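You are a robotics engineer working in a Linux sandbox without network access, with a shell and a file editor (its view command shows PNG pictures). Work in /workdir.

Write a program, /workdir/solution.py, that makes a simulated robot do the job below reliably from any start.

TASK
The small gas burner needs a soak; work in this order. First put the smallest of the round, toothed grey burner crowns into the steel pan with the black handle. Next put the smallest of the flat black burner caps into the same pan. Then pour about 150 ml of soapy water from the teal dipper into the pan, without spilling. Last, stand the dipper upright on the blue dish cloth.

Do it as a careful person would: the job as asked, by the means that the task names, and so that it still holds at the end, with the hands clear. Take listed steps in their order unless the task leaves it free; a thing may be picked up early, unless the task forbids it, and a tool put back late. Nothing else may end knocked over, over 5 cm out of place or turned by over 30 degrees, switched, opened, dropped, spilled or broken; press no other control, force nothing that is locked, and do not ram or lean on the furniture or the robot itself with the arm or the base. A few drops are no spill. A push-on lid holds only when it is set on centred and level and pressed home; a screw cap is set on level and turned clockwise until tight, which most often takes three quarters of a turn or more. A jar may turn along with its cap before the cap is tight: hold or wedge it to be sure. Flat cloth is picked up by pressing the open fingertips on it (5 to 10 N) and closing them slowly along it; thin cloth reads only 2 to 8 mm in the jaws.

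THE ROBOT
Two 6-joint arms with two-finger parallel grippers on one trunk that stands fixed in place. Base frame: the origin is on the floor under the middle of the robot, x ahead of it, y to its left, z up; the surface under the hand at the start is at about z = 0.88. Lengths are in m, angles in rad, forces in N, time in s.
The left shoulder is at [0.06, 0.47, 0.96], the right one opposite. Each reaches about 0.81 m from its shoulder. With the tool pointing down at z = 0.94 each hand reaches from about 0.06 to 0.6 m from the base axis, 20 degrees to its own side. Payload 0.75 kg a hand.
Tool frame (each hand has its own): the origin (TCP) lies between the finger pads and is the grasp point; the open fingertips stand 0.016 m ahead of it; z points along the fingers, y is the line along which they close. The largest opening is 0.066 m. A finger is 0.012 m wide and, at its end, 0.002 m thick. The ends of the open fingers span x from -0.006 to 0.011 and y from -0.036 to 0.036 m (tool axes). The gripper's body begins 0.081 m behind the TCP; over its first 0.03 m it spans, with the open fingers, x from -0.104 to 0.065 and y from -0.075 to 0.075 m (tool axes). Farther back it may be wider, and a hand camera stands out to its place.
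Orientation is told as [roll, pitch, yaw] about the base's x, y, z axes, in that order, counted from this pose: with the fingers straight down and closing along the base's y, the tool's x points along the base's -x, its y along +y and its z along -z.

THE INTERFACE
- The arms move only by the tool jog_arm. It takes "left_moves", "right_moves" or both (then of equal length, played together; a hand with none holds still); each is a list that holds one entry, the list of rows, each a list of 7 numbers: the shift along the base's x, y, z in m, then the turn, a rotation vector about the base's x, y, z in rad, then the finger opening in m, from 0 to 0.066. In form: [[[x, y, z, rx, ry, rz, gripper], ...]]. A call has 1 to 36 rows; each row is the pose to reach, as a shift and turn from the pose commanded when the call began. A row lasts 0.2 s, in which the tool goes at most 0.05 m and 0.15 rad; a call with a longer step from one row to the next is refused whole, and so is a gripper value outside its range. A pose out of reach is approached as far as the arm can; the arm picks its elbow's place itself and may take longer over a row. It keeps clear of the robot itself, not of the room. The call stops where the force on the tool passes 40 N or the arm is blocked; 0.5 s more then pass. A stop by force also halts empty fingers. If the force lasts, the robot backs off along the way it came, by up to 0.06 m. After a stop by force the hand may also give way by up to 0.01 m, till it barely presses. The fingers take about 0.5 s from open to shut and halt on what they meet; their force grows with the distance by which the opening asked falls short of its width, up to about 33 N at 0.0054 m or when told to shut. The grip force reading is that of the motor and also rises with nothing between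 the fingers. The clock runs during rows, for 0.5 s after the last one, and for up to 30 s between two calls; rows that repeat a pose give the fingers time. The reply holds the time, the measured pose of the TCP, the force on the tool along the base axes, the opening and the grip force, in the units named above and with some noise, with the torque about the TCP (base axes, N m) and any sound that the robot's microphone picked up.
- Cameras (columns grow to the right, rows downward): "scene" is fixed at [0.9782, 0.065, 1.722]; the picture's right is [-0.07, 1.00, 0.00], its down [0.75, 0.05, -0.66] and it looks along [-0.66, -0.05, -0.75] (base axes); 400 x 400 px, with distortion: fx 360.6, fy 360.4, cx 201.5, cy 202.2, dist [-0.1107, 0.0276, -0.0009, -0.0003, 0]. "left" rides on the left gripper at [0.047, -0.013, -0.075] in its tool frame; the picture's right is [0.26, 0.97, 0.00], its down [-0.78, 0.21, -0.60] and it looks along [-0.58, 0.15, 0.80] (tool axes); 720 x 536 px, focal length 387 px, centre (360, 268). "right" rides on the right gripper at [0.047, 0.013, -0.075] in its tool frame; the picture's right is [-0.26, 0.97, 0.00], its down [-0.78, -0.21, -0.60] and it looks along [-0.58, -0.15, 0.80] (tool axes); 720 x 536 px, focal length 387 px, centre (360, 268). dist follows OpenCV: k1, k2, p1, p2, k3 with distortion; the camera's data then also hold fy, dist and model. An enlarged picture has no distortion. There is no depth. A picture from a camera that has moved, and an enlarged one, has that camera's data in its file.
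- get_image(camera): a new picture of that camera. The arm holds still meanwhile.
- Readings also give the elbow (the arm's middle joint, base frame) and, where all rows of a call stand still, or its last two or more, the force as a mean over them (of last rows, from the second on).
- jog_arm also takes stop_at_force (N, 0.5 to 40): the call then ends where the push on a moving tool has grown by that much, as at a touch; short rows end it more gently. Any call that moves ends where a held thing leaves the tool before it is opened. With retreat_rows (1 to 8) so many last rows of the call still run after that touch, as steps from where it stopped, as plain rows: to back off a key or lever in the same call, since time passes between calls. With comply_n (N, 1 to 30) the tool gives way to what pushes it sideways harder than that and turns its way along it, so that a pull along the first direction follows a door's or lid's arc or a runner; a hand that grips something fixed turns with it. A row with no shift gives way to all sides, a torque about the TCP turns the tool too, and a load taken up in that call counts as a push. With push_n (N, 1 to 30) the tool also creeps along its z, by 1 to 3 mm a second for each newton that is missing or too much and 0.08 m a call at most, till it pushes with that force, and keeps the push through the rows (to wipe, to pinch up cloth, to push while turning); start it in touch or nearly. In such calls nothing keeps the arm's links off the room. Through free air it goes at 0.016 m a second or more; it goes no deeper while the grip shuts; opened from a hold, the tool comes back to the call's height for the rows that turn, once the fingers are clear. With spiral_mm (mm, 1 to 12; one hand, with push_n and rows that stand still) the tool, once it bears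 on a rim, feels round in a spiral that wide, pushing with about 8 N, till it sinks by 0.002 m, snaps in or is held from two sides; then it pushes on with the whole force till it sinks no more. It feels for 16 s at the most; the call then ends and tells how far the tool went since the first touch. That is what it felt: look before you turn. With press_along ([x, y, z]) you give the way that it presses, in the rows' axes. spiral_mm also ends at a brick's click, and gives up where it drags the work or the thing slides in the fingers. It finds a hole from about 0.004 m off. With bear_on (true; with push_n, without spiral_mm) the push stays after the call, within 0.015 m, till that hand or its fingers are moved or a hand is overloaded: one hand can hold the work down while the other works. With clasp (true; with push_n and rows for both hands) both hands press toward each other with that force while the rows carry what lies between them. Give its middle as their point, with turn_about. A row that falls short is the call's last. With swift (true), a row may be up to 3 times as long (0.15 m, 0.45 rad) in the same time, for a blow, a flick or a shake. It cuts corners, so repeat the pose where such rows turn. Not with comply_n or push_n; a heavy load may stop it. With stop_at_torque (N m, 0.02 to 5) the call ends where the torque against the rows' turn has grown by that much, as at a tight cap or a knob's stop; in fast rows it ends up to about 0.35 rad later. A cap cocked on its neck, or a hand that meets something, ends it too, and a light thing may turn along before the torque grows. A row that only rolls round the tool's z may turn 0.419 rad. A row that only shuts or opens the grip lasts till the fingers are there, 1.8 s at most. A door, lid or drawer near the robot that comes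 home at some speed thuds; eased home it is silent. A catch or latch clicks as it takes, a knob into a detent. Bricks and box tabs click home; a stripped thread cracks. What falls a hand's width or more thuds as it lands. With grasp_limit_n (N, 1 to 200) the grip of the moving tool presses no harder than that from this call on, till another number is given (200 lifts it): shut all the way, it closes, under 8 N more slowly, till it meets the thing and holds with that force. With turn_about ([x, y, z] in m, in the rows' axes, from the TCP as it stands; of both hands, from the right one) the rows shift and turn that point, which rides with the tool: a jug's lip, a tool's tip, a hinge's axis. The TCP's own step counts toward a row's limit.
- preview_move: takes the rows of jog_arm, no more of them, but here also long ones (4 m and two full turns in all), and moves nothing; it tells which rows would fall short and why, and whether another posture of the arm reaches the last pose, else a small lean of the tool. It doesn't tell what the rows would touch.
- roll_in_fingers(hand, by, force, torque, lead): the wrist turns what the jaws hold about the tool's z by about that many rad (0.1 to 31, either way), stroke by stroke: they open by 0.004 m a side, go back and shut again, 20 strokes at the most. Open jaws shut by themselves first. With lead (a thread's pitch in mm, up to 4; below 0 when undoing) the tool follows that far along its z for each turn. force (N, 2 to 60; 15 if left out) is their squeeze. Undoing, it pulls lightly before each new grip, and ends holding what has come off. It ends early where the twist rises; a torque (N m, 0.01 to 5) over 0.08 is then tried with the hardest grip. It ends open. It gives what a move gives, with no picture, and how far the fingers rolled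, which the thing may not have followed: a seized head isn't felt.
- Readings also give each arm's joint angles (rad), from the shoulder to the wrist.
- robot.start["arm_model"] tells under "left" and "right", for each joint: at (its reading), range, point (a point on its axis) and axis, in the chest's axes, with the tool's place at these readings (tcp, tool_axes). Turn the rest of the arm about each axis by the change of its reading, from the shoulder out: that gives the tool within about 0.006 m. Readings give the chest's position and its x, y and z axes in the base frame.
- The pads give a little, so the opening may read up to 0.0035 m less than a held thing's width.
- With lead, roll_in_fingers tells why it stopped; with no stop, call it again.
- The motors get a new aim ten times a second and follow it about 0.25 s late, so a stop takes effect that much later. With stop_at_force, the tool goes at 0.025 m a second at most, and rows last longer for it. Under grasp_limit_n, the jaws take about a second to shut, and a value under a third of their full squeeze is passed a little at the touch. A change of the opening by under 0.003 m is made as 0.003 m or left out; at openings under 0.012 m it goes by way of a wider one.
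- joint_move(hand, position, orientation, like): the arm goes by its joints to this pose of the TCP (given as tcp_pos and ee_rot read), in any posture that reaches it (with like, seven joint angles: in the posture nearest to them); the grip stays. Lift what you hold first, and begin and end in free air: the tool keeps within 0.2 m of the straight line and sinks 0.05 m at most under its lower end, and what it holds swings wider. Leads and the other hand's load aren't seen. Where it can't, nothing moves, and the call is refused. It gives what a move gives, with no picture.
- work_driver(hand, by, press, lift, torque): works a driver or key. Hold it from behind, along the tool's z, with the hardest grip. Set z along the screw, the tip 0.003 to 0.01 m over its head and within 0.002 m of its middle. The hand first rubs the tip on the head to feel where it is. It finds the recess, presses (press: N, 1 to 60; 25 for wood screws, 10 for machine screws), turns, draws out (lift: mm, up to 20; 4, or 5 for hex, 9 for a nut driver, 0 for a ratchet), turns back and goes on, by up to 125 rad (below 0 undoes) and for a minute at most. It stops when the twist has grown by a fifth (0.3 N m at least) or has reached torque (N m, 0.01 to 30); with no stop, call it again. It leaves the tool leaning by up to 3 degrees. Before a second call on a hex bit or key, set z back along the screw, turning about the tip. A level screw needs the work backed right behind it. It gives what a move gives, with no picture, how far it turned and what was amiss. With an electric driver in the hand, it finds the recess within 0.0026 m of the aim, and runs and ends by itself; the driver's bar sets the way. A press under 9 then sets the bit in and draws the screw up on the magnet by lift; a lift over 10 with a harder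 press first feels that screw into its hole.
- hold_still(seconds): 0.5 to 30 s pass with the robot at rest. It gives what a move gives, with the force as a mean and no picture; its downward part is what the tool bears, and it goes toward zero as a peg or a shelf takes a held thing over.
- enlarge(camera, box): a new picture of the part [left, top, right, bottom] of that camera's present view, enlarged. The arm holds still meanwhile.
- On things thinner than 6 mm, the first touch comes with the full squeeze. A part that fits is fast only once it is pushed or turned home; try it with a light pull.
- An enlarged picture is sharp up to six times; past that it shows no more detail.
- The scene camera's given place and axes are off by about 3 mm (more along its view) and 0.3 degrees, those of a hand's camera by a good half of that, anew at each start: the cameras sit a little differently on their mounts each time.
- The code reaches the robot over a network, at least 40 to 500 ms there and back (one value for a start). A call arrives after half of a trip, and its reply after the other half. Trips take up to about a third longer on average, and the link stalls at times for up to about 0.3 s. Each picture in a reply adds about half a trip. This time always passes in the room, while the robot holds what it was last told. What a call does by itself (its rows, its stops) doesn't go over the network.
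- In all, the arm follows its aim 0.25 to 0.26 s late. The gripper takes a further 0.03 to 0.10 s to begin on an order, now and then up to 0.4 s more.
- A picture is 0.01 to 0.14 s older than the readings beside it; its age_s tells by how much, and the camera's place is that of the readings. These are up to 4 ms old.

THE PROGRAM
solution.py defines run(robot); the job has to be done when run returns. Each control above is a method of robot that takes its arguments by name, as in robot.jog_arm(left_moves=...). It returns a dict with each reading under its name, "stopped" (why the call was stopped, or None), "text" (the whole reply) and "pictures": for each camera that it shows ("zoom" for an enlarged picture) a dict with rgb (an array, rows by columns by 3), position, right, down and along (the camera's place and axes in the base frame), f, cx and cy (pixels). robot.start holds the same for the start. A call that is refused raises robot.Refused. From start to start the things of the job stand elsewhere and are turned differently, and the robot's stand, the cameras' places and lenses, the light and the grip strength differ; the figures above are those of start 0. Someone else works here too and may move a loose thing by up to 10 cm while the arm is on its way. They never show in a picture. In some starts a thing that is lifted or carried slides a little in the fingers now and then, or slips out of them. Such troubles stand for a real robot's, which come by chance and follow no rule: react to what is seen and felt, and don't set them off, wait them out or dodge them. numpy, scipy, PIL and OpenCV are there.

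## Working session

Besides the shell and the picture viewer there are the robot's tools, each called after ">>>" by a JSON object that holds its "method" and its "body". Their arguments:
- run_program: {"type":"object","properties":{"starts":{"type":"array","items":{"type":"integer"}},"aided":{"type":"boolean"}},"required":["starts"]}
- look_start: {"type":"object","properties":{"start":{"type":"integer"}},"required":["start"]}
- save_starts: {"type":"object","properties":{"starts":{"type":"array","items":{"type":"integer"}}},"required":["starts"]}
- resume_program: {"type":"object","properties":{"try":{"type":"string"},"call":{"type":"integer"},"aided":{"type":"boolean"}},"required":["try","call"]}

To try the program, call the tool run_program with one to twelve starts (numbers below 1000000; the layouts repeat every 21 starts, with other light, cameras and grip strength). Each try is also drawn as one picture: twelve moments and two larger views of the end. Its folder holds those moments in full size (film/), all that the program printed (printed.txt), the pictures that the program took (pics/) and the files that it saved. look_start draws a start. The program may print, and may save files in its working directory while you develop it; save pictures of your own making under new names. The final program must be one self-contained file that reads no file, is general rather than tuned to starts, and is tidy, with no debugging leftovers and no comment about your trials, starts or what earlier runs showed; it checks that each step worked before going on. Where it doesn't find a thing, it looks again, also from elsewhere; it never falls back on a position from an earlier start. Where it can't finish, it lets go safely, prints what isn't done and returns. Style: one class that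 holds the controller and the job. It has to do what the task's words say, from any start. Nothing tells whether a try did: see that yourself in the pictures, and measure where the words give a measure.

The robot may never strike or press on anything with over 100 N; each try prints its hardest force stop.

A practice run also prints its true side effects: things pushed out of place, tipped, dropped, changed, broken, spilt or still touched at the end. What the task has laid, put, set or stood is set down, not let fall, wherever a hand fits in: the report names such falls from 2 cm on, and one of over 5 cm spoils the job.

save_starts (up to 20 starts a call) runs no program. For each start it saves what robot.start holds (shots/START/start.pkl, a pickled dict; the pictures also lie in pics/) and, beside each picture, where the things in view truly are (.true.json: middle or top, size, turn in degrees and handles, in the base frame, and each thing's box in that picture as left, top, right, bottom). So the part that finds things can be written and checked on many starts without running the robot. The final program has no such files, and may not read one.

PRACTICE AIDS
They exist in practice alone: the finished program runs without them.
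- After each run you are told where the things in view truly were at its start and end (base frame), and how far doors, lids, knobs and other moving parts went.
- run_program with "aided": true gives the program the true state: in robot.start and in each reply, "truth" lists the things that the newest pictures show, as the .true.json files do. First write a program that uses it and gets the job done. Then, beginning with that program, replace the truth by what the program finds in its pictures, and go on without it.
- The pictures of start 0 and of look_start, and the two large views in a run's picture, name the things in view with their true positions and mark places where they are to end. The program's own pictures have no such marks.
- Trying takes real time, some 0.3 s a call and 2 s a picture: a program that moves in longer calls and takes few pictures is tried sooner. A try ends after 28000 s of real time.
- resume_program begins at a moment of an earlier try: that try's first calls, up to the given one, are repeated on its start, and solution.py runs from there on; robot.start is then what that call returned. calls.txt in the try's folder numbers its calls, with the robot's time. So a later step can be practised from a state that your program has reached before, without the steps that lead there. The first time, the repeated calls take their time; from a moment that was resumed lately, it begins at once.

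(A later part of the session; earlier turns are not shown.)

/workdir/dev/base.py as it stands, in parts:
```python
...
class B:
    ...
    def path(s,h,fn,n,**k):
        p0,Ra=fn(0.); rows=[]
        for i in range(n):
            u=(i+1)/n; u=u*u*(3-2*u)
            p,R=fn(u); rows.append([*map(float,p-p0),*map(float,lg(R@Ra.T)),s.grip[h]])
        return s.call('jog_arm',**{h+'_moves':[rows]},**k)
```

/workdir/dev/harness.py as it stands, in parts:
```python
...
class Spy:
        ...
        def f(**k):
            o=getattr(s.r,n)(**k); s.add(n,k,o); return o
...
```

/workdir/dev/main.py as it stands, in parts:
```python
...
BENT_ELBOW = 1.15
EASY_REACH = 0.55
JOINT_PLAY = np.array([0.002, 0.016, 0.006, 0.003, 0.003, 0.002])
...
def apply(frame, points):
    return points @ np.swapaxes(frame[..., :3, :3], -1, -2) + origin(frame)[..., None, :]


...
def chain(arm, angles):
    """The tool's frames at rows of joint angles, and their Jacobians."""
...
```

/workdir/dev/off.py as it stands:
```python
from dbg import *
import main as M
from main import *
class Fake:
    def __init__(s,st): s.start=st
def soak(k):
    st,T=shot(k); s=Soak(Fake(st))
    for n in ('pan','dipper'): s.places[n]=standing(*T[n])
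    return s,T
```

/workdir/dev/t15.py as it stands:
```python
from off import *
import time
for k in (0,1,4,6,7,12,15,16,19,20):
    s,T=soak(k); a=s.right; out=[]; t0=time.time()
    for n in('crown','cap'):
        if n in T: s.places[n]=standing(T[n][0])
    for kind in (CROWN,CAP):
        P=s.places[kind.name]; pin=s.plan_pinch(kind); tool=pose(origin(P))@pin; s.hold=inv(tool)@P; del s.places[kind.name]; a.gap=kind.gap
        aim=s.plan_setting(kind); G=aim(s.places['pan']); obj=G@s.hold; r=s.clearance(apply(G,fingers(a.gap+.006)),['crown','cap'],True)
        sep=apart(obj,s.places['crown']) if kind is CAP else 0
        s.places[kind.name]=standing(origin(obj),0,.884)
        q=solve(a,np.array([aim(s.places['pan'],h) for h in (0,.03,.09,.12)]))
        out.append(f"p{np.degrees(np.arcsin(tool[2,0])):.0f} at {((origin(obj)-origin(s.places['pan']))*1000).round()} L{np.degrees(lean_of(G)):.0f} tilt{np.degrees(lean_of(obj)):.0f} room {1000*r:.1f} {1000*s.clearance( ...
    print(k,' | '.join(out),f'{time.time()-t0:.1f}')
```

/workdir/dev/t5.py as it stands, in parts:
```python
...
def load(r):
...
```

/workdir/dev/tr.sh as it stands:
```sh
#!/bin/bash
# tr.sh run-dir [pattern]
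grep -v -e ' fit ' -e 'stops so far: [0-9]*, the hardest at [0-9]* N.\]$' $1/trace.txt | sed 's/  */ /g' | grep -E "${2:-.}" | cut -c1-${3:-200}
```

```bash
cd /workdir/dev; cat > t18.py <<'E'
from off import *
import pickle,glob
s,T=soak(0); a=s.right
for q3 in np.arange(.3,1.3,.1):
    q=np.array([[0,.3,q3,0,1.5,0]]); f=chain(a,q)[0]
    print(round(q3,2),norm(apply(f@inv(a.tool),a.points[4:5])[0,0]-a.points[1]).round(3),end='; ')
print()
rows=[]
for d in sorted(glob.glob('../runs/*/jogs.pkl')):
    J=pickle.load(open(d,'rb')); L=pickle.load(open(d.replace('jogs','log'),'rb'))
    for j in J:
        n,name,hold,q0,asked,slack,path,q1,*_=j
        st=L[n][2].get('stopped')
        rows.append((min(path[:,2].min(),q0[2]),bool(st),name=='left',hold=='dipper'))
        if st: print(d[8:20],n,name,hold,q0[2].round(2),path[:,2].min().round(2),q1[2].round(2),str(st)[:60])
r=np.array(rows)
for lo in np.arange(.3,1.3,.1):
    m=(r[:,0]>=lo)&(r[:,0]<lo+.1); print(round(lo,1),m.sum(),r[m,1].sum())
E
python3 t18.py
```

```text
0.3 0.605; 0.4 0.603; 0.5 0.599; 0.6 0.594; 0.7 0.587; 0.8 0.579; 0.9 0.569; 1.0 0.558; 1.1 0.545; 1.2 0.531; 
013_start12/ 37 left dipper 1.69 0.62 0.65 stopped in row 22 (left hand): the force on the tool passed 
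013_start12/ 41 left dipper 0.65 0.59 0.63 stopped in row 4 (left hand): the force on the tool passed i
013_start12/ 43 left dipper 0.63 0.64 0.72 stopped in row 7 (left hand): the force on the tool passed i
013_start12/ 54 left dipper 1.1 0.68 0.69 stopped in row 13 (left hand): the force on the tool passed 
013_start12/ 58 left dipper 0.69 0.69 0.75 stopped in row 6 (left hand): the force on the tool passed i
013_start12/ 60 left dipper 0.75 0.76 0.79 stopped in row 6 (left hand): the force on the tool passed i
013_start12/ 72 left dipper 1.11 0.71 0.72 stopped in row 15 (left hand): the force on the tool passed 
013_start12/ 76 left dipper 0.72 0.72 0.78 stopped in row 5 (left hand): the force on the tool passed i
013_start12/ 95 left dipper 0.69 0.68 0.76 stopped in row 6 (left hand): the force on the tool passed i
0.3 1 0.0
0.4 30 0.0
0.5 18 1.0
0.6 37 5.0
0.7 34 3.0
0.8 47 0.0
0.9 56 0.0
1.0 53 0.0
1.1 63 0.0
1.2 57 0.0
```

```bash
cd /workdir/dev; sed -i 's/^EASY_REACH = 0.55/EASY_REACH = 0.582/' main.py; python3 t15.py
```

```text
0 p21 at [-12.  29.   9.] L26 tilt4 room 4.6 1 q3 [0.81 0.75 0.79 0.77] m 0.29 sep 0 | p0 at [ 6. 15. 31.] L13 tilt13 room 9.5 31 q3 [0.78 0.7  0.7  0.66] m 0.09 sep 24 0.6
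1 p21 at [-17.  27.   8.] L21 tilt0 room 4.0 2 q3 [0.93 0.87 0.89 0.88] m 0.36 sep 0 | p-7 at [ 18. -16.  16.] L13 tilt20 room 2.4 15 q3 [0.81 0.74 0.76 0.73] m 0.31 sep 56 0.5
4 p21 at [-18.  26.   8.] L21 tilt0 room 4.0 2 q3 [0.83 0.77 0.79 0.78] m 0.31 sep 0 | p0 at [28. -5. 20.] L17 tilt17 room 3.0 3 q3 [0.89 0.82 0.84 0.81] m 0.35 sep 55 0.5
6 p21 at [26. 11. 14.] L30 tilt9 room 1.0 1 q3 [0.75 0.68 0.73 0.72] m 0.25 sep 0 | p0 at [13. 10. 29.] L26 tilt26 room -0.1 14 q3 [0.81 0.74 0.76 0.74] m 0.13 sep 13 0.6
7 p21 at [32. -5.  9.] L26 tilt4 room 4.6 1 q3 [0.74 0.67 0.71 0.7 ] m 0.25 sep 0 | p0 at [-3. 36. 17.] L21 tilt21 room 0.4 2 q3 [0.76 0.68 0.72 0.7 ] m 0.27 sep 54 0.5
12 p21 at [-23.  22.   8.] L21 tilt0 room 4.0 2 q3 [1.11 1.06 1.07 1.05] m 0.46 sep 0 | p0 at [ 17. -16.  13.] L13 tilt13 room 0.4 13 q3 [1.11 1.06 1.06 1.04] m 0.47 sep 56 0.5
15 p21 at [ 3. 28. 14.] L30 tilt9 room 1.0 1 q3 [0.75 0.68 0.73 0.71] m 0.25 sep 0 | p0 at [ 6. 15. 29.] L26 tilt26 room -0.1 14 q3 [0.81 0.74 0.76 0.74] m 0.13 sep 13 0.5
16 p21 at [-12.  30.   9.] L26 tilt4 room 4.6 1 q3 [0.71 0.63 0.68 0.67] m 0.23 sep 0 | p0 at [16. 12. 33.] L17 tilt17 room 9.3 18 q3 [0.81 0.73 0.73 0.69] m 0.10 sep 33 0.6
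19 p21 at [32. -5.  9.] L26 tilt4 room 4.6 1 q3 [0.74 0.67 0.72 0.7 ] m 0.25 sep 0 | p0 at [-3. 36. 17.] L21 tilt21 room 0.4 2 q3 [0.76 0.69 0.72 0.7 ] m 0.27 sep 54 0.5
20 p21 at [ 29. -14.   8.] L21 tilt0 room 4.0 2 q3 [1.22 1.17 1.18 1.16] m 0.52 sep 0 | p-7 at [-18.  16.  16.] L13 tilt20 room 2.4 7 q3 [1.13 1.08 1.08 1.06] m 0.47 sep 56 0.5
```

```bash
cd /workdir; cat dev/main.py dev/harness.py > solution.py; python3 -c "import ast;ast.parse(open('solution.py').read())"
```

```text
(no output)
```

>>> {"method": "run_program", "body": {"starts": [44,46,48,37,40,42], "aided": true}}

```text
start 44: the program ran to its end; ended at 390 s after 174 calls; force stops 0; side effects: none; picture: runs/017_start44/film.png
truly, at the start (base frame, m): small burner crown middle [0.28, -0.223, 0.89], turned -93.0 degrees; milk pan middle [0.515, -0.064, 0.929], turned 0.0 degrees; small burner cap middle [0.443, -0.236, 0.882], turned 179.0 degrees; water dipper middle [0.322, 0.261, 0.925], turned 97.0 degrees; dish cloth middle [0.628, 0.113, 0.881], its own corners [[0.521, 0.209, 0.881], [0.529, 0.013, 0.881], [0.728, 0.02, 0.881], [0.72, 0.217, 0.881]], 100% lying open
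truly, at the end (base frame, m): milk pan middle [0.515, -0.063, 0.929], turned 0.0 degrees; water dipper middle [0.578, 0.152, 0.926], turned 150.0 degrees; dish cloth middle [0.628, 0.111, 0.881], its own corners [[0.522, 0.207, 0.881], [0.531, 0.01, 0.881], [0.729, 0.019, 0.881], [0.719, 0.216, 0.881]], 100% lying open; wok burner ring middle [0.615, -0.528, 0.883], turned -90.0 degrees
truly, parts that move: top drawer slides from 0 (shut) to 475 (open) mm: 0 at the start, 0 to 0 on the way, 0 at the end
Trying again: the cap is not where it was.
Trying again: the pan is not where it was.
Done; about 160 ml were poured.

start 46: the program ran to its end; ended at 301 s after 148 calls; force stops 0; side effects: none; picture: runs/017_start46/film.png
truly, at the start (base frame, m): small burner crown middle [0.473, -0.207, 0.89], turned -62.0 degrees; milk pan middle [0.353, -0.044, 0.929], turned -170.0 degrees; small burner cap middle [0.4, -0.295, 0.882], turned 19.0 degrees; water dipper middle [0.362, 0.16, 0.925], turned -177.0 degrees; dish cloth middle [0.628, 0.113, 0.881], its own corners [[0.521, 0.21, 0.881], [0.529, 0.013, 0.881], [0.728, 0.02, 0.881], [0.72, 0.217, 0.881]], 100% lying open; washing up bowl middle [0.685, 0.505, 0.955], turned 0.0 degrees
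truly, at the end (base frame, m): small burner crown middle [0.408, -0.007, 0.895], turned -73.0 degrees; milk pan middle [0.353, -0.044, 0.929], turned -170.0 degrees; water dipper middle [0.578, 0.153, 0.926], turned 150.0 degrees; dish cloth middle [0.629, 0.113, 0.881], its own corners [[0.524, 0.21, 0.881], [0.53, 0.013, 0.881], [0.729, 0.019, 0.881], [0.721, 0.216, 0.881]], 100% lying open; wok burner ring middle [0.615, -0.528, 0.883], turned -90.0 degrees
Done; about 171 ml were poured.

start 48: the program ran to its end; ended at 323 s after 158 calls; force stops 0; side effects: none; picture: runs/017_start48/film.png
truly, at the start (base frame, m): small burner crown middle [0.343, -0.082, 0.89], turned -143.0 degrees; milk pan middle [0.515, 0.036, 0.929], turned 0.0 degrees; small burner cap middle [0.479, -0.231, 0.882], turned 126.0 degrees; water dipper middle [0.348, 0.298, 0.925], turned -11.0 degrees; dish cloth middle [0.628, 0.213, 0.881], its own corners [[0.521, 0.309, 0.881], [0.529, 0.113, 0.881], [0.728, 0.12, 0.881], [0.72, 0.317, 0.881]], 100% lying open
truly, at the end (base frame, m): small burner crown middle [0.461, 0.05, 0.897], turned -121.0 degrees; milk pan middle [0.513, 0.036, 0.929], turned 0.0 degrees; small burner cap middle [0.425, 0.048, 0.895], turned -48.0 degrees; water dipper middle [0.574, 0.246, 0.926], turned 156.0 degrees; dish cloth middle [0.628, 0.213, 0.881], its own corners [[0.524, 0.31, 0.881], [0.529, 0.114, 0.881], [0.727, 0.119, 0.881], [0.721, 0.316, 0.881]], 100% lying open
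truly, parts that move: top drawer slides from 0 (shut) to 475 (open) mm: 0 at the start, 0 to 0 on the way, 0 at the end; cleaning cupboard door turns from 0 (shut) to 108 (open) degrees: 0 at the start, 0 to 0 on the way, 0 at the end
Trying again: the pan is not where it was.
Done; about 169 ml were poured.

start 37: the program ran to its end; ended at 325 s after 160 calls; force stops 0; side effects: none; picture: runs/017_start37/film.png
truly, at the start (base frame, m): small burner crown middle [0.453, -0.209, 0.89], turned -130.0 degrees; milk pan middle [0.362, 0.016, 0.929], turned 170.0 degrees; small burner cap middle [0.369, -0.238, 0.882], turned -103.0 degrees; water dipper middle [0.352, 0.355, 0.925], turned 74.0 degrees; dish cloth middle [0.628, 0.163, 0.881], its own corners [[0.521, 0.259, 0.881], [0.529, 0.063, 0.881], [0.728, 0.07, 0.881], [0.72, 0.267, 0.881]], 100% lying open
truly, at the end (base frame, m): small burner crown middle [0.412, 0.033, 0.897], turned -3.0 degrees; milk pan middle [0.361, 0.016, 0.929], turned 171.0 degrees; water dipper middle [0.595, 0.209, 0.926], turned 140.0 degrees; dish cloth middle [0.632, 0.161, 0.881], its own corners [[0.544, 0.273, 0.881], [0.52, 0.077, 0.881], [0.716, 0.055, 0.881], [0.741, 0.246, 0.881]], 100% lying open; wok burner ring middle [0.615, -0.478, 0.883], turned -90.0 degrees
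truly, parts that move: top drawer slides from 0 (shut) to 475 (open) mm: 0 at the start, 0 to 0 on the way, 0 at the end
Done; about 173 ml were poured.

start 40: the program ran to its end; ended at 266 s after 133 calls; force stops 0; side effects: cap small was dropped, not set down; small burner cap was let fall 13 cm into its place; picture: runs/017_start40/film.png
truly, at the start (base frame, m): small burner crown middle [0.375, -0.166, 0.89], turned -5.0 degrees; milk pan middle [0.515, -0.014, 0.929], turned 0.0 degrees; small burner cap middle [0.491, -0.159, 0.882], turned 55.0 degrees; water dipper middle [0.341, 0.243, 0.925], turned -105.0 degrees; dish cloth middle [0.628, 0.163, 0.881], its own corners [[0.521, 0.259, 0.881], [0.529, 0.063, 0.881], [0.728, 0.07, 0.881], [0.72, 0.267, 0.881]], 100% lying open
truly, at the end (base frame, m): small burner crown middle [0.428, 0.022, 0.895], turned -45.0 degrees; milk pan middle [0.515, -0.013, 0.929], turned 0.0 degrees; small burner cap middle [0.487, -0.098, 0.882], turned -132.0 degrees; water dipper middle [0.341, 0.243, 0.925], turned -105.0 degrees; dish cloth middle [0.628, 0.163, 0.881], its own corners [[0.521, 0.259, 0.881], [0.529, 0.063, 0.881], [0.728, 0.07, 0.881], [0.72, 0.267, 0.881]], 100% lying open; top drawer middle [0.467, 0.425, 0.756], slid to 0.0 (shut 0.0, open 0.475); wok burner ring middle [0.615, -0.478, 0.883], turned -90.0 degrees
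truly, parts that move: top drawer slides from 0 (shut) to 475 (open) mm: 0 at the start, 0 to 0 on the way, 0 at the end
Trying again: the cap slipped out of the hand.
Trying again: the pan is not where it was.
Trying again: the pan is not where it was.
Trying again: the pan is not where it was.
Trying again: the pan is not where it was.
Gave up, as the pan is not where it was; 0 ml were poured. Not done: put the cap into the pan, pour the water, stand the dipper on the cloth.

start 42: the program ran to its end; ended at 362 s after 159 calls; force stops 0; side effects: none; picture: runs/017_start42/film.png
truly, at the start (base frame, m): small burner crown middle [0.314, -0.317, 0.89], turned 63.0 degrees; milk pan middle [0.342, -0.009, 0.929], turned -171.0 degrees; small burner cap middle [0.344, -0.175, 0.882], turned -70.0 degrees; water dipper middle [0.38, 0.265, 0.925], turned 96.0 degrees; dish cloth middle [0.628, 0.113, 0.881], its own corners [[0.521, 0.209, 0.881], [0.529, 0.013, 0.881], [0.728, 0.02, 0.881], [0.72, 0.217, 0.881]], 100% lying open
truly, at the end (base frame, m): small burner crown middle [0.402, 0.028, 0.895], turned -35.0 degrees; milk pan middle [0.342, -0.01, 0.929], turned -173.0 degrees; water dipper middle [0.582, 0.144, 0.926], turned 150.0 degrees; dish cloth middle [0.634, 0.11, 0.881], its own corners [[0.527, 0.203, 0.881], [0.537, 0.009, 0.881], [0.735, 0.02, 0.881], [0.722, 0.216, 0.881]], 100% lying open; wok burner ring middle [0.615, -0.528, 0.883], turned -90.0 degrees
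truly, parts that move: top drawer slides from 0 (shut) to 475 (open) mm: 0 at the start, 0 to 0 on the way, 0 at the end
Done; about 138 ml were poured.
```

```bash
cd /workdir; dev/tr.sh runs/017_start40 '' 230 | sed -n '28,110p'
```

```text
 [25-25 t51 c0.0] travel(right, <[ 0.3806 -0.1699 1.0106] y150 l21.5>) -> None miss [ 0.7 -2.5 4.9] [-0.8 -1.8 -0.4] F [9.7, 7.5, 2.1] m 0.42
 [26-26 t53 c0.0] move(right, <[ 0.3806 -0.1699 1.0106] y150 l21.5>, 0.5, 0.003) -> None miss [-0. 0.6 -0.8] [ 0.4 -0. -0. ] F [-11.1, -5.9, -3.2] m 0.42
 [27-27 t53 c0.3] sight(right, crown) -> True err [ 4.1 -1.3 0.7] yaw -0.2 dq [ 0.9 0.4 -0. -4.2 -1.9 0.4] T [-5.2 3. -1.9] m [-1. -0.8 0.5]
 [28-28 t55 c0.0] move(right, <[ 0.3826 -0.1693 0.9614] y150 l21.5>, 0.5, 0.003) -> None miss [-1.8 -0.4 -1.1] [0. 0. 0.1] F [1.8, 1.7, 5.8] m 0.54
 [29-29 t55 c0.3] sight(right, crown) -> True err [ 4. -2.1 0.5] yaw -0.1 dq [ 0.9 0.4 -0.1 -4.4 -2.1 0.5] T [-6.4 2.9 -2.2] m [-1. -0.8 0.5]
 [30-30 t58 c0.0] move(right, <[ 0.3824 -0.1701 0.9281] y150 l21.5>, 0.5, 0.003) -> None miss [-0.2 0.1 -0.3] [-0.1 -0.1 0.2] F [2.5, 2.1, 5.1] m 0.62
 [31-31 t58 c0.2] sight(right, crown) -> True err [ 3.2 -2.3 0.3] yaw -0.0 dq [ 0.9 0.4 -0.1 -4.4 -2.1 0.6] T [-6.7 2.9 -2.5] m [-1.1 -0.8 0.5]
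 [32-34 t62 c0.0] move(right, <[ 0.3817 -0.1703 0.9239] y150 l21.5>, 0.3, 0.0012) -> None miss [-0.3 -1.1 1. ] [ 0.1 0. -0.1] F [16.9, 10.5, -0.8] m 0.63
 [35-35 t65 c0.0] move(right, <[ 0.3817 -0.1703 0.9009] y150 l21.5>, 0.3) -> None miss [-0.9 -1.1 -0.9] [0.1 0.4 0.3] F [3.3, 1.2, 5.4] m 0.66
 [36-36 t66 c0.0] grip(right, 0) -> None gap 0.0464 F [-5.6, -4.3, 4.0] z 0.8999
 [37-37 t70 c0.0] move(right, <[ 0.3809 -0.1716 0.9899] y150 l21.8>, 0.6) -> None miss [ 1.8 0.5 -0.8] [-0.4 -0.3 -0.1] F [0.1, 0.9, -7.7] m 0.44
 [23-37 t70 c1.0] pick(crown) -> None 
 [38-38 t70 c0.1] look_for(pan, [ 0.4418 -0.0116 0.8807], 0.02) -> True err [ 2.6 -1. -0. ] yaw -6.3
 [38-38 t70 c0.1] find(pan) -> None 
 [39-38 t70 c0.3] plan_setting(crown) -> . 
 [39-39 t75 c0.0] travel(right, <[ 0.4091 -0.0155 1.0283] y110 l25.8>) -> None miss [-0.4 -1.1 -7.6] [-1.3 0.2 0.1] F [25.7, 22.3, 9.2] m 0.30
 [40-41 t78 c0.0] move(right, <[ 0.4091 -0.0155 1.0283] y110 l25.8>, 0.5, 0.003) -> None miss [ 1.1 -1.3 -0.9] [-0.2 -0.3 0.2] F [-18.4, -16.0, -8.5] m 0.30
 [42-42 t78 c0.2] sight(right, pan) -> True err [ 3.6 -1.9 -0.3] yaw -3.2 dq [ 1. 0.3 -0. -4.5 -2.1 0.6] T [-6.3 3. -2.7] m [-0.8 -1. 0.6]
 [43-44 t81 c0.0] move(right, <[ 0.4177 -0.0072 0.998 ] y110 l25.8>, 0.5, 0.003) -> None miss [-0.4 1.7 -0.4] [0.3 0.3 0. ] F [4.7, 5.7, -4.7] m 0.31
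 [45-45 t81 c0.2] sight(right, pan) -> True err [ 3.7 -1.2 -0.3] yaw -2.7 dq [ 1.1 0.2 -0. -4.5 -2.1 0.6] T [-6.1 3.2 -3. ] m [-0.7 -1. 0.7]
 [46-47 t86 c0.0] move(right, <[0.4337 0.0126 0.936 ] y110 l25.8>, 0.4, 0.002) -> None miss [-0.5 0.6 -1.4] [-0.2 0.1 -0.2] F [-20.3, -19.4, -4.5] m 0.24
 [48-48 t88 c0.0] move(right, <[0.4345 0.0135 0.908 ] y110 l25.8>, 0.3, 0.003) -> None miss [-0.7 1.2 -2. ] [ 0.3 0.4 -0.1] F [18.8, 17.9, 10.7] m 0.23
 [49-49 t90 c0.0] grip(right, 0.0524) -> None gap 0.0523 F [8.3, 7.2, 5.6] z 0.9047
 [50-50 t94 c0.0] move(right, <[ 0.4153 -0.0095 1.008 ] y110 l25.8>, 0.4) -> None miss [ 2.8 -1.4 10.3] [ 0.3 -1.3 -0. ] F [-1.9, -0.7, -8.2] m 0.28
 [38-50 t94 c0.9] set_in_pan(crown) -> None 
 [51-51 t96 c0.0] grip(right, 0.066) -> None gap 0.0659 F [-8.4, -6.8, -9.0] z 1.0270
 [52-53 t106 c0.0] travel(right, <[ 0.3928 -0.072 1.07 ] y-130 l8.6>) -> None miss [ 0.5 -0.1 1.6] [0.4 1.1 0.3] F [2.5, 2.4, -4.7] m 0.36
 [54-54 t106 c0.3] sight(right, pan) -> True err [ 1.6 -1.9 0.1] yaw 2.3 dq [ 1.1 0.3 -0. -4.5 -2.1 0.5] T [-6.1 3. -3.1] m [-0.7 -1. 0.7]
 [51-55 t106 c0.6] lies_in_pan(crown) -> True err [ -5.6 -16.1 -2.7] yaw -2.3 true rel [-12. 32. 5.] tilt 0 pan [ 0.44 -0.01 0.88]
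[23-55 t106 c2.5] put_in_pan(crown) -> None 
 [56-56 t108 c0.0] grip(right, 0.066) -> None gap 0.0659 F [5.1, 3.9, -1.8] z 1.0729
 [57-57 t108 c0.1] look_for(cap, [ 0.4948 -0.1605 0.8799], 0.02) -> True err [ 3.3 -1.9 0. ] yaw -0.0
 [57-57 t108 c0.1] find(cap) -> None 
 [58-57 t108 c0.1] plan_pinch(cap) -> <[ 0.0005 -0.0019 0.013 ] y105 l0.0> 
 [58-59 t119 c0.0] travel(right, <[ 0.4949 -0.1628 1.003 ] y105 l0.0>) -> None miss [ 0.3 -1. 0.3] [-1.2 -0.1 0.1] F [26.9, 19.1, 8.8] m 0.28
 [60-60 t120 c0.0] move(right, <[ 0.4949 -0.1628 1.003 ] y105 l0.0>, 0.5, 0.003) -> None miss [0.4 0. 1.1] [ 0.2 0.2 -0. ] F [28.2, 18.8, 10.1] m 0.29
 [61-61 t120 c0.2] sight(right, cap) -> True err [ 2.6 -0.7 -0.6] yaw 0.1 dq [ 1. 0.2 -0.1 -4.6 -1.9 0.4] T [-6.1 3.5 -3.3] m [-1. -1. 0.9]
 [62-62 t123 c0.0] move(right, <[ 0.4941 -0.1616 0.9524] y105 l0.0>, 0.5, 0.003) -> None miss [-1.1 -2.3 0.7] [ 0.1 -0.2 -0.5] F [24.0, 14.6, 3.9] m 0.47
 [63-63 t123 c0.1] sight(right, cap) -> True err [ 2.6 -1.9 -0.6] yaw -0.0 dq [ 1.1 0.2 -0.1 -4.6 -1.8 0.5] T [-5.6 3.9 -3.3] m [-1.1 -1. 0.8]
 [64-64 t125 c0.0] move(right, <[ 0.4941 -0.1629 0.9124] y105 l0.0>, 0.5, 0.003) -> None miss [-0.7 0.7 -2. ] [-0.4 0.1 0.2] F [-1.5, -1.3, 4.0] m 0.44
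 [65-65 t125 c0.1] sight(right, cap) -> True err [ 2.5 -1.9 -0. ] yaw -0.1 dq [ 1.1 0.2 -0.1 -4.6 -1.8 0.5] T [-5.5 4. -3.2] m [-1.1 -1. 0.8]
 [66-68 t130 c0.0] move(right, <[ 0.494 -0.1628 0.909 ] y105 l0.0>, 0.3, 0.0012) -> None miss [1.6 0.7 3.2] [ 0.3 -0.7 -0.2] F [18.6, 13.0, -0.7] m 0.45
 [69-69 t132 c0.0] move(right, <[ 0.494 -0.1628 0.893 ] y105 l0.0>, 0.3) -> None miss [0.9 1.3 0.8] [0.4 0.2 0.1] F [1.9, 1.9, 6.6] m 0.43
 [70-70 t133 c0.0] grip(right, 0) -> None gap 0.0526 F [-3.8, -2.4, 5.2] z 0.8932
 [71-71 t136 c0.0] move(right, <[ 0.4951 -0.1627 0.9832] y105 l0.4>, 0.6) -> None miss [ 0.5 -0.1 -1.2] [-0.1 -0. 0.1] F [-23.5, -15.6, -9.3] m 0.40
 [56-71 t136 c0.7] pick(cap) -> None 
 [72-72 t136 c0.1] look_for(pan, [ 0.4416 -0.0119 0.8801], 0.02) -> True err [ 2.6 -0.8 -0. ] yaw -8.3
 [72-72 t136 c0.1] find(pan) -> None 
 [73-72 t136 c0.3] plan_setting(cap) -> . 
 >> 74 stopped in row 23 (right hand): the held thing left the tool; the commanded pose is now the measured one ['stopped in row 23 (right hand): the held thing left the tool; the commanded pose is now the measured one']
 [73-74 t149] travel(right, <[ 0.4464 -0.0373 1.0278] y5 l21.5>) !! the cap slipped out of the hand
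 [72-74 t149] set_in_pan(cap) !! the cap slipped out of the hand
[56-74 t149] put_in_pan(cap) !! the cap slipped out of the hand
 [75-75 t151 c0.0] grip(right, 0.066) -> None gap 0.0655 F [11.1, 11.1, 7.8] z 1.0395
 [76-76 t154 c0.0] travel(right, <[ 0.3919 -0.0717 1.0703] y-130 l8.6>) -> None miss [ 2.1 -0.7 -9.3] [-1.7 0.8 -0.5] F [19.6, 22.0, 12.7] m 0.37
 [77-77 t154 c0.3] sight(right, pan) -> True err [ 2. -0.2 0.4] yaw 0.8 dq [ 1.1 0.2 -0.1 -4.6 -1.7 0.4] T [-5.4 3.7 -3.3] m [-1.1 -0.9 0.8]
 [79-79 t161 c0.0] travel(right, <[ 0.435 -0.0915 1.0697] y-60 l14.3>) -> None miss [-0.6 1.8 -1.8] [0.8 1.1 0.3] F [9.0, 8.3, 0.7] m 0.49
 [80-80 t161 c0.4] sight(right, pan) -> True err [ 3.3 -2.3 -0.3] yaw 7.2 dq [ 1.1 0.2 -0.1 -4.6 -1.8 0.5] T [-5.6 3.8 -3.1] m [-0.9 -1. 0.8]
 [82-83 t172 c0.0] travel(right, <[ 0.3645 -0.0338 1.069 ] y161 l14.3>) -> None miss [-1.3 -0.9 0.7] [-1.2 0.6 -0.5] F [14.9, 19.1, 10.6] m 0.48
 [84-84 t172 c0.3] sight(right, pan) -> True err [ 0.7 -0.6 0.6] yaw -1.7 dq [ 1.1 0.2 -0.1 -4.6 -1.7 0.5] T [-5.4 4.1 -3.2] m [-1.1 -1. 1. ]
 [75-85 t172 c1.6] lies_in_pan(cap) -> False true rel [ 47. -89. 0.] tilt 180 pan [ 0.44 -0.01 0.88]
 [86-86 t175 c0.0] grip(right, 0.066) -> None gap 0.0655 F [12.8, 17.5, 9.2] z 1.0705
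 [87-87 t181 c0.0] travel(right, <[ 0.26 -0.4699 1.13 ] y180 l0.0>) -> None miss [-0.5 2.4 1.5] [ 0.5 -2.6 0.2] F [8.3, 1.3, 5.4] m 0.27
 [89-89 t181 c0.1] look_for(cap, [ 0.4915 -0.1005 0.883 ], 0.0265) -> True err [ 3.4 -1.9 0. ] yaw 0.0
 [87-89 t181 c0.3] find(cap) -> None 
 [90-89 t181 c0.1] plan_pinch(cap) -> <[ 0.0001 -0.0003 0.0141] y-75 l21.5> 
 [90-91 t191 c0.0] travel(right, <[ 0.4904 -0.1012 1.0041] y-75 l21.5>) -> None miss [ -0.8 -1.5 -11.8] [-0.6 1.5 0.2] F [13.3, 7.3, -0.2] m 0.31
 [92-94 t196 c0.0] move(right, <[ 0.4904 -0.1012 1.0041] y-75 l21.5>, 0.5, 0.003) -> None miss [-2.3 0.8 3.4] [-0.1 0.1 -0.1] F [8.9, 5.3, -2.3] m 0.30
 [95-95 t196 c0.3] sight(right, cap) -> True err [ 4.5 -2.8 0.6] yaw -0.1 dq [ 1.1 0.2 -0.1 -4.6 -1.7 0.6] T [-5.8 4.1 -3.1] m [-1.1 -0.9 1.1]
 [96-96 t198 c0.0] move(right, <[ 0.4916 -0.1021 0.9547] y-75 l21.5>, 0.5, 0.003) -> None miss [1.2 1.1 0.2] [ 0.5 -0.1 0. ] F [25.5, 15.4, 4.7] m 0.41
 [97-97 t198 c0.3] sight(right, cap) -> True err [ 3.6 -3. 0.3] yaw 0.0 dq [ 1.1 0.3 -0.1 -4.7 -1.7 0.7] T [-5.6 4.1 -2.9] m [-1.1 -0.9 1. ]
 [98-99 t202 c0.0] move(right, <[ 0.4907 -0.1022 0.9144] y-75 l21.5>, 0.5, 0.003) -> None miss [-1.8 1. -1.9] [-0.2 0.4 0.3] F [-7.0, -4.9, 0.0] m 0.40
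 [100-100 t202 c0.3] sight(right, cap) -> True err [ 2.6 -2.3 0.1] yaw -0.3 dq [ 1.1 0.3 -0.2 -4.6 -1.7 0.8] T [-5.4 4. -3.1] m [-1. -0.9 1. ]
 [101-103 t207 c0.0] move(right, <[ 0.4896 -0.1016 0.9102] y-75 l21.5>, 0.3, 0.0012) -> None miss [-0.1 -0.4 1.2] [ 0.1 -0.3 0.1] F [2.7, 1.6, 5.3] m 0.41
 [104-104 t209 c0.0] move(right, <[ 0.4896 -0.1016 0.8942] y-75 l21.5>, 0.3) -> None miss [-0.9 -1. 1.3] [ 0. 0.4 -0.2] F [3.3, 0.1, 12.8] m 0.40
 [105-105 t211 c0.0] grip(right, 0) -> None gap 0.0526 F [-0.2, -1.9, 9.1] z 0.8950
 [106-106 t214 c0.0] move(right, <[ 0.4896 -0.1021 0.985 ] y-75 l21.7>, 0.6) -> None miss [ 1.1 -0.8 -4.5] [-0.5 0.1 -0.7] F [-23.8, -14.4, -8.1] m 0.42
 [86-106 t214 c1.3] pick(cap) -> None 
 [107-107 t214 c0.1] look_for(pan, [ 0.4407 -0.0106 0.8806], 0.02) -> True err [ 2.6 -0.7 -0. ] yaw -6.1
 [107-107 t214 c0.1] find(pan) -> None 
 [108-107 t214 c0.4] plan_setting(cap) -> . 
 [108-108 t222 c0.0] travel(right, <[ 0.4398 -0.037 1.0364] y5 l21.5>) -> None miss [-0.8 1.6 2.1] [-0.4 1.4 0.1] F [21.2, 26.4, 10.1] m 0.23
 [109-109 t223 c0.0] move(right, <[ 0.4398 -0.037 1.0364] y5 l21.5>, 0.5, 0.003) -> None miss [-0.9 -0.7 -0.8] [ 0.3 0.3 -0.1] F [21.0, 26.4, 9.3] m 0.34
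```

View /workdir/runs/017_start40/film.png

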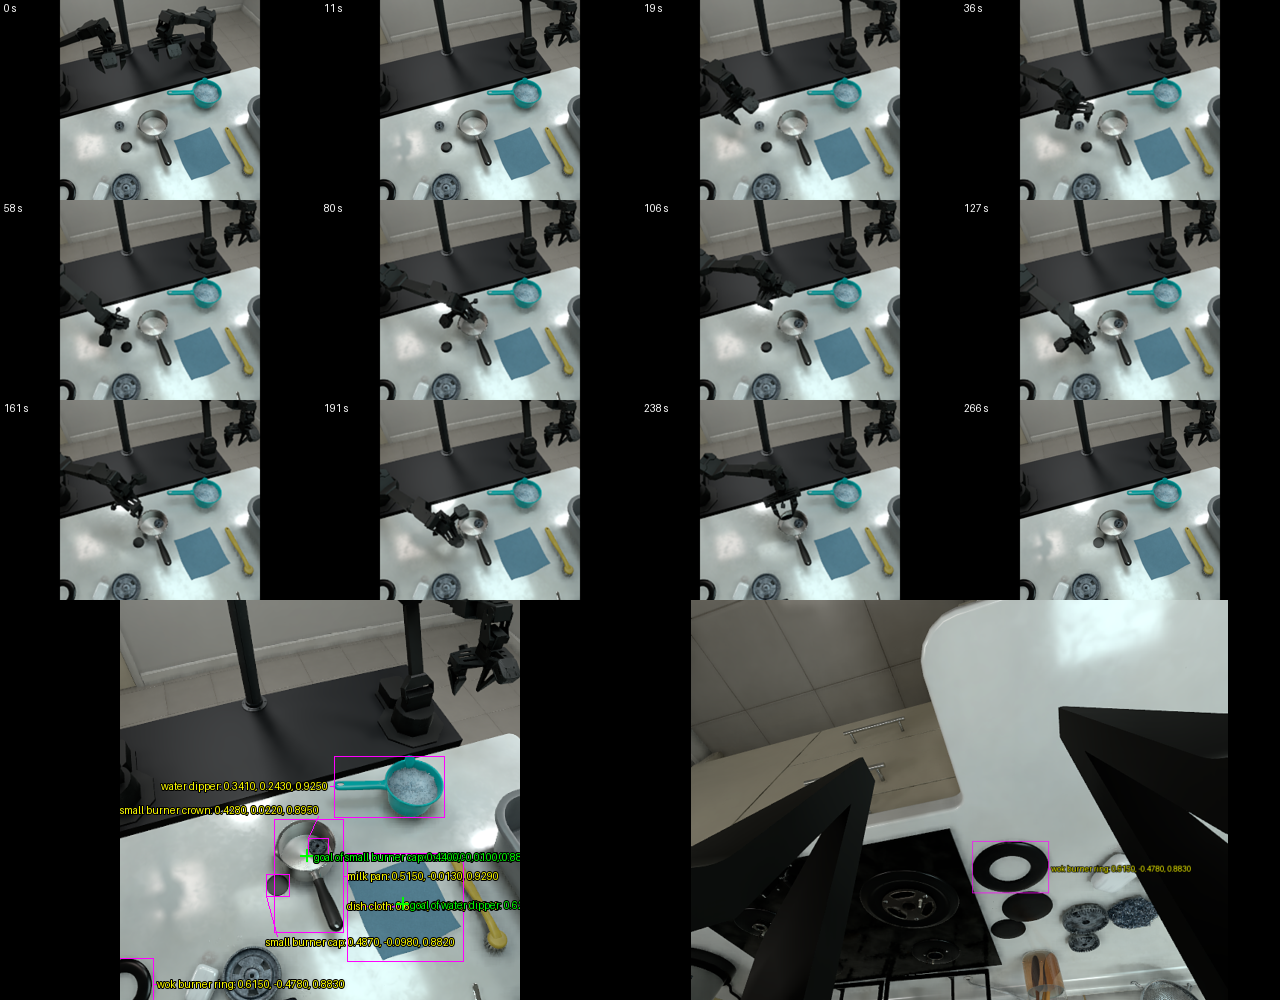

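```bash
cd /workdir; grep -n "" runs/017_start40/trace.txt | sed 's/  */ /g' | awk -F: '$1>150' | cut -c1-220 | head -90; sed -n 70,80p runs/017_start40/calls.txt | cut -c1-200
```

```text
151: . fit cap pic 89 <[ 0.4904 -0.1009 0.88 ] y0 l0.0> share 0.98
152: . fit cap pic 89 <[ 0.4715 -0.0766 0.88 ] y0 l0.0> share 0.15
153: [89-89 t181 c0.1] look_for(cap, [ 0.4915 -0.1005 0.883 ], 0.0265) -> True err [ 3.4 -1.9 0. ] yaw 0.0
154: [87-89 t181 c0.3] find(cap) -> None 
155: [90-89 t181 c0.1] plan_pinch(cap) -> <[ 0.0001 -0.0003 0.0141] y-75 l21.5> 
156: [90-91 t191 c0.0] travel(right, <[ 0.4904 -0.1012 1.0041] y-75 l21.5>) -> None miss [ -0.8 -1.5 -11.8] [-0.6 1.5 0.2] F [13.3, 7.3, -0.2] m 0.31
157: [92-94 t196 c0.0] move(right, <[ 0.4904 -0.1012 1.0041] y-75 l21.5>, 0.5, 0.003) -> None miss [-2.3 0.8 3.4] [-0.1 0.1 -0.1] F [8.9, 5.3, -2.3] m 0.30
158: . fit cap pic 95 <[0.4311 0.0173 0.8743] y0 l0.7> share 0.38
159: . fit cap pic 95 <[ 0.4922 -0.102 0.8813] y0 l0.1> share 0.61
160: . fit cap pic 95 <[ 0.467 -0.0429 0.8804] y0 l0.1> share 0.13
161: . fit cap pic 95 <[ 0.4515 -0.0517 0.8806] y-0 l0.0> share 0.12
162: [95-95 t196 c0.3] sight(right, cap) -> True err [ 4.5 -2.8 0.6] yaw -0.1 dq [ 1.1 0.2 -0.1 -4.6 -1.7 0.6] T [-5.8 4.1 -3.1] m [-1.1 -0.9 1.1]
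163: [96-96 t198 c0.0] move(right, <[ 0.4916 -0.1021 0.9547] y-75 l21.5>, 0.5, 0.003) -> None miss [1.2 1.1 0.2] [ 0.5 -0.1 0. ] F [25.5, 15.4, 4.7] m 0.41
164: . fit cap pic 97 <[ 0.4906 -0.1021 0.8808] y0 l0.6> share 1.00
165: . fit cap pic 97 <[ 0.4763 -0.0434 0.8798] y-0 l0.0> share 0.03
166: . fit cap pic 97 <[ 0.4521 -0.0557 0.8801] y-0 l0.0> share 0.02
167: . fit cap pic 97 <[ 0.4487 -0.0467 0.879 ] y0 l0.0> share 0.07
168: [97-97 t198 c0.3] sight(right, cap) -> True err [ 3.6 -3. 0.3] yaw 0.0 dq [ 1.1 0.3 -0.1 -4.7 -1.7 0.7] T [-5.6 4.1 -2.9] m [-1.1 -0.9 1. ]
169: [98-99 t202 c0.0] move(right, <[ 0.4907 -0.1022 0.9144] y-75 l21.5>, 0.5, 0.003) -> None miss [-1.8 1. -1.9] [-0.2 0.4 0.3] F [-7.0, -4.9, 0.0] m 0.40
170: . fit cap pic 100 <[ 0.4892 -0.1012 0.8802] y-0 l0.9> share 1.00
171: . fit cap pic 100 <[ 0.4735 -0.0387 0.882 ] y-0 l0.1> share 0.08
172: . fit cap pic 100 <[ 0.4467 -0.0409 0.8796] y-0 l0.0> share 0.08
173: . fit cap pic 100 <[0.4441 0.0015 0.88 ] y0 l0.0> share 0.00
174: [100-100 t202 c0.3] sight(right, cap) -> True err [ 2.6 -2.3 0.1] yaw -0.3 dq [ 1.1 0.3 -0.2 -4.6 -1.7 0.8] T [-5.4 4. -3.1] m [-1. -0.9 1. ]
175: [101-103 t207 c0.0] move(right, <[ 0.4896 -0.1016 0.9102] y-75 l21.5>, 0.3, 0.0012) -> None miss [-0.1 -0.4 1.2] [ 0.1 -0.3 0.1] F [2.7, 1.6, 5.3] m 0.41
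176: [104-104 t209 c0.0] move(right, <[ 0.4896 -0.1016 0.8942] y-75 l21.5>, 0.3) -> None miss [-0.9 -1. 1.3] [ 0. 0.4 -0.2] F [3.3, 0.1, 12.8] m 0.40
177: [105-105 t211 c0.0] grip(right, 0) -> None gap 0.0526 F [-0.2, -1.9, 9.1] z 0.8950
178: [106-106 t214 c0.0] move(right, <[ 0.4896 -0.1021 0.985 ] y-75 l21.7>, 0.6) -> None miss [ 1.1 -0.8 -4.5] [-0.5 0.1 -0.7] F [-23.8, -14.4, -8.1] m 0.42
179: [86-106 t214 c1.3] pick(cap) -> None 
180: . fit pan pic 107 <[ 0.4426 -0.0107 0.88 ] y-6 l0.0> share 0.88
181: [107-107 t214 c0.1] look_for(pan, [ 0.4407 -0.0106 0.8806], 0.02) -> True err [ 2.6 -0.7 -0. ] yaw -6.1
182: [107-107 t214 c0.1] find(pan) -> None 
183: [108-107 t214 c0.4] plan_setting(cap) -> . 
184: [108-108 t222 c0.0] travel(right, <[ 0.4398 -0.037 1.0364] y5 l21.5>) -> None miss [-0.8 1.6 2.1] [-0.4 1.4 0.1] F [21.2, 26.4, 10.1] m 0.23
185: [109-109 t223 c0.0] move(right, <[ 0.4398 -0.037 1.0364] y5 l21.5>, 0.5, 0.003) -> None miss [-0.9 -0.7 -0.8] [ 0.3 0.3 -0.1] F [21.0, 26.4, 9.3] m 0.34
186: . fit pan pic 110 <[ 0.4386 -0.0137 0.8758] y-6 l0.9> share 0.45
187: [110-110 t223 c0.2] sight(right, pan) -> False err [ 2.6 -0.7 -0. ] yaw -6.1 dq [ 1.1 0.3 -0.2 -4.6 -1.7 0.8] T [-5.4 4. -3.1] m [-1. -0.9 1. ]
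188: [107-110 t223] set_in_pan(cap) !! the pan is not where it was
189:[75-110 t223] put_in_pan(cap) !! the pan is not where it was
190: . fit pan pic 111 <[ 0.4428 -0.0117 0.88 ] y-1 l0.0> share 0.85
191: [111-111 t223 c0.1] look_for(pan, [ 0.4426 -0.0107 0.88 ], 0.02) -> True err [ 2.8 -1.7 -0. ] yaw -1.1
192: [111-111 t223 c0.1] find(pan) -> None 
193: [112-111 t223 c0.4] plan_setting(cap) -> . 
194: [112-112 t226 c0.0] travel(right, <[ 0.4401 -0.038 1.0364] y5 l21.5>) -> None miss [ 0.6 0.6 -0.5] [-0.2 -0.3 0.3] F [20.8, 27.2, 9.8] m 0.33
195: [113-113 t228 c0.0] move(right, <[ 0.4401 -0.038 1.0364] y5 l21.5>, 0.5, 0.003) -> None miss [-1.2 0.5 -0.4] [0.1 0.1 0. ] F [19.5, 25.5, 7.6] m 0.34
196: . fit pan pic 114 <[ 0.4388 -0.0142 0.8757] y-1 l0.8> share 0.43
197: [114-114 t228 c0.1] sight(right, pan) -> False err [ 2.8 -1.7 -0. ] yaw -1.1 dq [ 1.1 0.3 -0.2 -4.6 -1.7 0.8] T [-5.4 4. -3.1] m [-1. -0.9 1. ]
198: [111-114 t228] set_in_pan(cap) !! the pan is not where it was
199:[111-114 t228] put_in_pan(cap) !! the pan is not where it was
200: . fit pan pic 115 <[ 0.4427 -0.0118 0.88 ] y-1 l0.0> share 0.81
201: [115-115 t228 c0.1] look_for(pan, [ 0.4428 -0.0117 0.88 ], 0.02) -> True err [ 2.7 -1.8 -0. ] yaw -0.9
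202: [115-115 t228 c0.1] find(pan) -> None 
203: [116-115 t228 c0.3] plan_setting(cap) -> . 
204: [116-116 t230 c0.0] travel(right, <[ 0.44 -0.038 1.0364] y5 l21.5>) -> None miss [-0.4 -0.4 1.1] [-0. -0.1 -0.3] F [19.3, 25.3, 9.3] m 0.33
205: [117-117 t231 c0.0] move(right, <[ 0.44 -0.038 1.0364] y5 l21.5>, 0.5, 0.003) -> None miss [-0.5 0. 0.8] [-0.1 -0.1 0.2] F [9.5, 14.7, 2.3] m 0.33
206: . fit pan pic 118 <[ 0.439 -0.0145 0.8759] y-1 l0.8> share 0.40
207: [118-118 t231 c0.1] sight(right, pan) -> False err [ 2.7 -1.8 -0. ] yaw -0.9 dq [ 1.1 0.3 -0.2 -4.6 -1.7 0.8] T [-5.4 4. -3.1] m [-1. -0.9 1. ]
208: [115-118 t231] set_in_pan(cap) !! the pan is not where it was
209:[115-118 t231] put_in_pan(cap) !! the pan is not where it was
210: . fit pan pic 119 <[ 0.4427 -0.0118 0.88 ] y-1 l0.0> share 0.76
211: [119-119 t231 c0.1] look_for(pan, [ 0.4427 -0.0118 0.88 ], 0.02) -> True err [ 2.7 -1.8 -0. ] yaw -1.0
212: [119-119 t231 c0.1] find(pan) -> None 
213: [120-119 t231 c0.3] plan_setting(cap) -> . 
214: [120-120 t234 c0.0] travel(right, <[ 0.4399 -0.038 1.0364] y5 l21.5>) -> None miss [-0.6 -0.5 -1.1] [-0.2 0.4 0.1] F [20.3, 27.6, 9.3] m 0.33
215: [121-121 t235 c0.0] move(right, <[ 0.4399 -0.038 1.0364] y5 l21.5>, 0.5, 0.003) -> None miss [ 0.2 0.3 -1.1] [ 0.2 0.1 -0.2] F [14.8, 19.7, 5.2] m 0.33
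216: . fit pan pic 122 <[ 0.4386 -0.0136 0.8754] y-1 l1.0> share 0.38
217: [122-122 t235 c0.2] sight(right, pan) -> False err [ 2.7 -1.8 -0. ] yaw -1.0 dq [ 1.1 0.3 -0.2 -4.6 -1.7 0.8] T [-5.4 4. -3.1] m [-1. -0.9 1. ]
218: [119-122 t235] set_in_pan(cap) !! the pan is not where it was
219:[119-122 t235] put_in_pan(cap) !! the pan is not where it was
220: . fit pan pic 123 <[ 0.4427 -0.0118 0.88 ] y-1 l0.0> share 0.79
221: [123-123 t235 c0.1] look_for(pan, [ 0.4427 -0.0118 0.88 ], 0.02) -> True err [ 2.7 -1.8 -0. ] yaw -0.8
222: [123-123 t235 c0.1] find(pan) -> None 
223: [124-123 t235 c0.3] plan_setting(cap) -> . 
224: [124-124 t238 c0.0] travel(right, <[ 0.4399 -0.038 1.0364] y5 l21.5>) -> None miss [2.4 0.3 1.3] [-0.3 -0.3 0.1] F [20.9, 27.1, 9.9] m 0.30
225: [125-125 t239 c0.0] move(right, <[ 0.4399 -0.038 1.0364] y5 l21.5>, 0.5, 0.003) -> None miss [-0.6 -0.4 -0.2] [ 0.4 0. -0.2] F [20.9, 25.4, 8.5] m 0.35
226: . fit pan pic 126 <[ 0.4386 -0.0142 0.8759] y-1 l0.9> share 0.43
227: [126-126 t239 c0.2] sight(right, pan) -> False err [ 2.7 -1.8 -0. ] yaw -0.8 dq [ 1.1 0.3 -0.2 -4.6 -1.7 0.8] T [-5.4 4. -3.1] m [-1. -0.9 1. ]
228: [123-126 t239] set_in_pan(cap) !! the pan is not where it was
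229:[123-126 t239] put_in_pan(cap) !! the pan is not where it was
230:[127-127 t247 c0.0] travel(right, <[ 0.4896 -0.1021 0.955 ] y-75 l21.7>) -> None miss [-1.8 -3.9 -2.2] [-0.5 -0.8 -1. ] F [24.9, 16.1, 2.7] m 0.46
231:[128-128 t251 c0.0] move(right, <[ 0.4896 -0.1021 0.897 ] y-75 l21.7>, 0.3) -> None miss [ 0.6 1.2 -1. ] [-0.2 0.2 -0.2] F [7.3, 3.3, 7.7] m 0.39
232:[129-129 t253 c0.0] grip(right, 0.066) -> None gap 0.0647 F [10.7, 5.9, 11.8] z 0.8953
233:[130-130 t256 c0.0] move(right, <[ 0.5002 -0.1369 0.988 ] y-75 l22.1>, 0.5) -> None miss [ 2.2 -0.9 0.8] [-0.4 -0.6 -0.3] F [2.2, 2.3, -6.6] m 0.46
234:[131-132 t266 c0.0] travel(right, <[ 0.26 -0.4699 1.13 ] y180 l0.0>) -> None miss [-1.2 -2.6 4.5] [-0.5 -0.4 0.1] F [9.2, 1.6, 6.4] m 0.23
70 133.4 s jog_arm
71 136.4 s jog_arm
72 136.4 s enlarge
73 143.5 s jog_arm
74 148.8 s jog_arm
75 150.8 s jog_arm
76 154.4 s jog_arm
77 154.6 s get_image
78 155.0 s get_image
79 160.7 s jog_arm
80 160.8 s get_image
```

```bash
cd /workdir/dev; cat show.py; python3 - <<'E'
import pickle,numpy as np
L=pickle.load(open('../runs/017_start40/log.pkl','rb'))
for n in range(69,76):
    o=L[n][2]; print(n,L[n][0],o.get('time_s'),o.get('right_tcp_pos'),o.get('right_finger_gap'),o.get('right_grip_force'),o.get('right_joint angles'),[l for l in o['text'].split('\n') if not l.startswith(('left_','right_','time','chest'))])
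    if n in(73,74): r=np.array(L[n][1]['right_moves'][0]); print(len(r),np.abs(np.diff(r,axis=0)).max(0).round(3))
    for t in o.get('truth',[]):
        if 'small burner cap' in t['name']: print('   ',t['centre'],t.get('tilt'))
E
```

```text
# show.py run pic... : pictures with the fits drawn in
from off import *
import sys
r=sys.argv[1]; L=pickle.load(open(f'/workdir/runs/{r}/log.pkl','rb')); F=pickle.load(open(f'/workdir/runs/{r}/fits.pkl','rb'))
ims=[]
for n in map(int,sys.argv[2:]):
    p=unpack(list(L[n][2]['pictures'].values())[0]); v=view_of(p); im=p['rgb'].copy(); row=1; label(im,n)
    for f in F:
        if f[0]==n and f[1]!='end':
            v.frame=f[2]; dots(im,outline(v,f[4],KINDS[f[1]].parts)[1],[(255,0,0),(0,255,0),(255,255,0),(255,0,255)][(row-1)%4]); label(im,f'{f[1]} {f[5]:.2f}',row); row+=1
    ims.append(im)
tile(ims,min(3,len(ims)),w=600)
69 jog_arm 131.6 [0.4921, -0.1648, 0.8991] 0.0659 0.0 [0.583, 0.702, 0.0, 1.045, 0.089, 1.422, 1.899] ["right joints allow a turn about the tool's z of: [1.047, -4.887]"]
    [0.491, -0.159, 0.882] 0
70 jog_arm 133.4 [0.4922, -0.1648, 0.8988] 0.0526 28.0 [0.581, 0.702, 0.0, 1.047, 0.089, 1.422, 1.899] ["right joints allow a turn about the tool's z of: [1.047, -4.887]"]
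    [0.492, -0.159, 0.882] 0
71 jog_arm 136.4 [0.4926, -0.1655, 0.9873] 0.0526 27.7 [0.581, 0.688, 0.0, 0.775, 0.087, 1.709, 1.899] ["right joints allow a turn about the tool's z of: [1.047, -4.887]"]
    [0.493, -0.159, 0.971] 0
72 enlarge None None None None None ['2.51 times; it has an f, cx and cy of its own']
    [0.493, -0.159, 0.971] 0
73 jog_arm 143.5 [0.4821, -0.1279, 1.0472] 0.0526 28.1 [0.674, 0.728, 0.0, 0.496, 0.017, 1.833, 0.531] ["right joints allow a turn about the tool's z of: [2.443, -3.491]"]
30 [0.004 0.002 0.023 0.012 0.053 0.085 0.   ]
    [0.483, -0.122, 1.032] 7
74 jog_arm 148.8 [0.4636, -0.0877, 1.0481] 0.0 20.2 [0.785, 0.784, 0.0, 0.393, -0.079, 1.84, -0.785] ["right joints allow a turn about the tool's z of: [3.84, -2.269]", 'stopped in row 23 (right hand): the held thing left the tool; the commanded pose is now the measured one']
30 [0.003 0.002 0.025 0.012 0.051 0.084 0.   ]
    [0.487, -0.099, 0.882] 180
75 jog_arm 150.8 [0.4642, -0.0877, 1.0416] 0.0655 0.1 [0.785, 0.784, 0.0, 0.415, -0.079, 1.829, -0.78] ["right joints allow a turn about the tool's z of: [3.84, -2.269]"]
    [0.487, -0.099, 0.882] 180
```

```bash
cd /workdir/dev; python3 show.py 017_start40 110 42 45 65 100 123
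```

```text
(no output)
```

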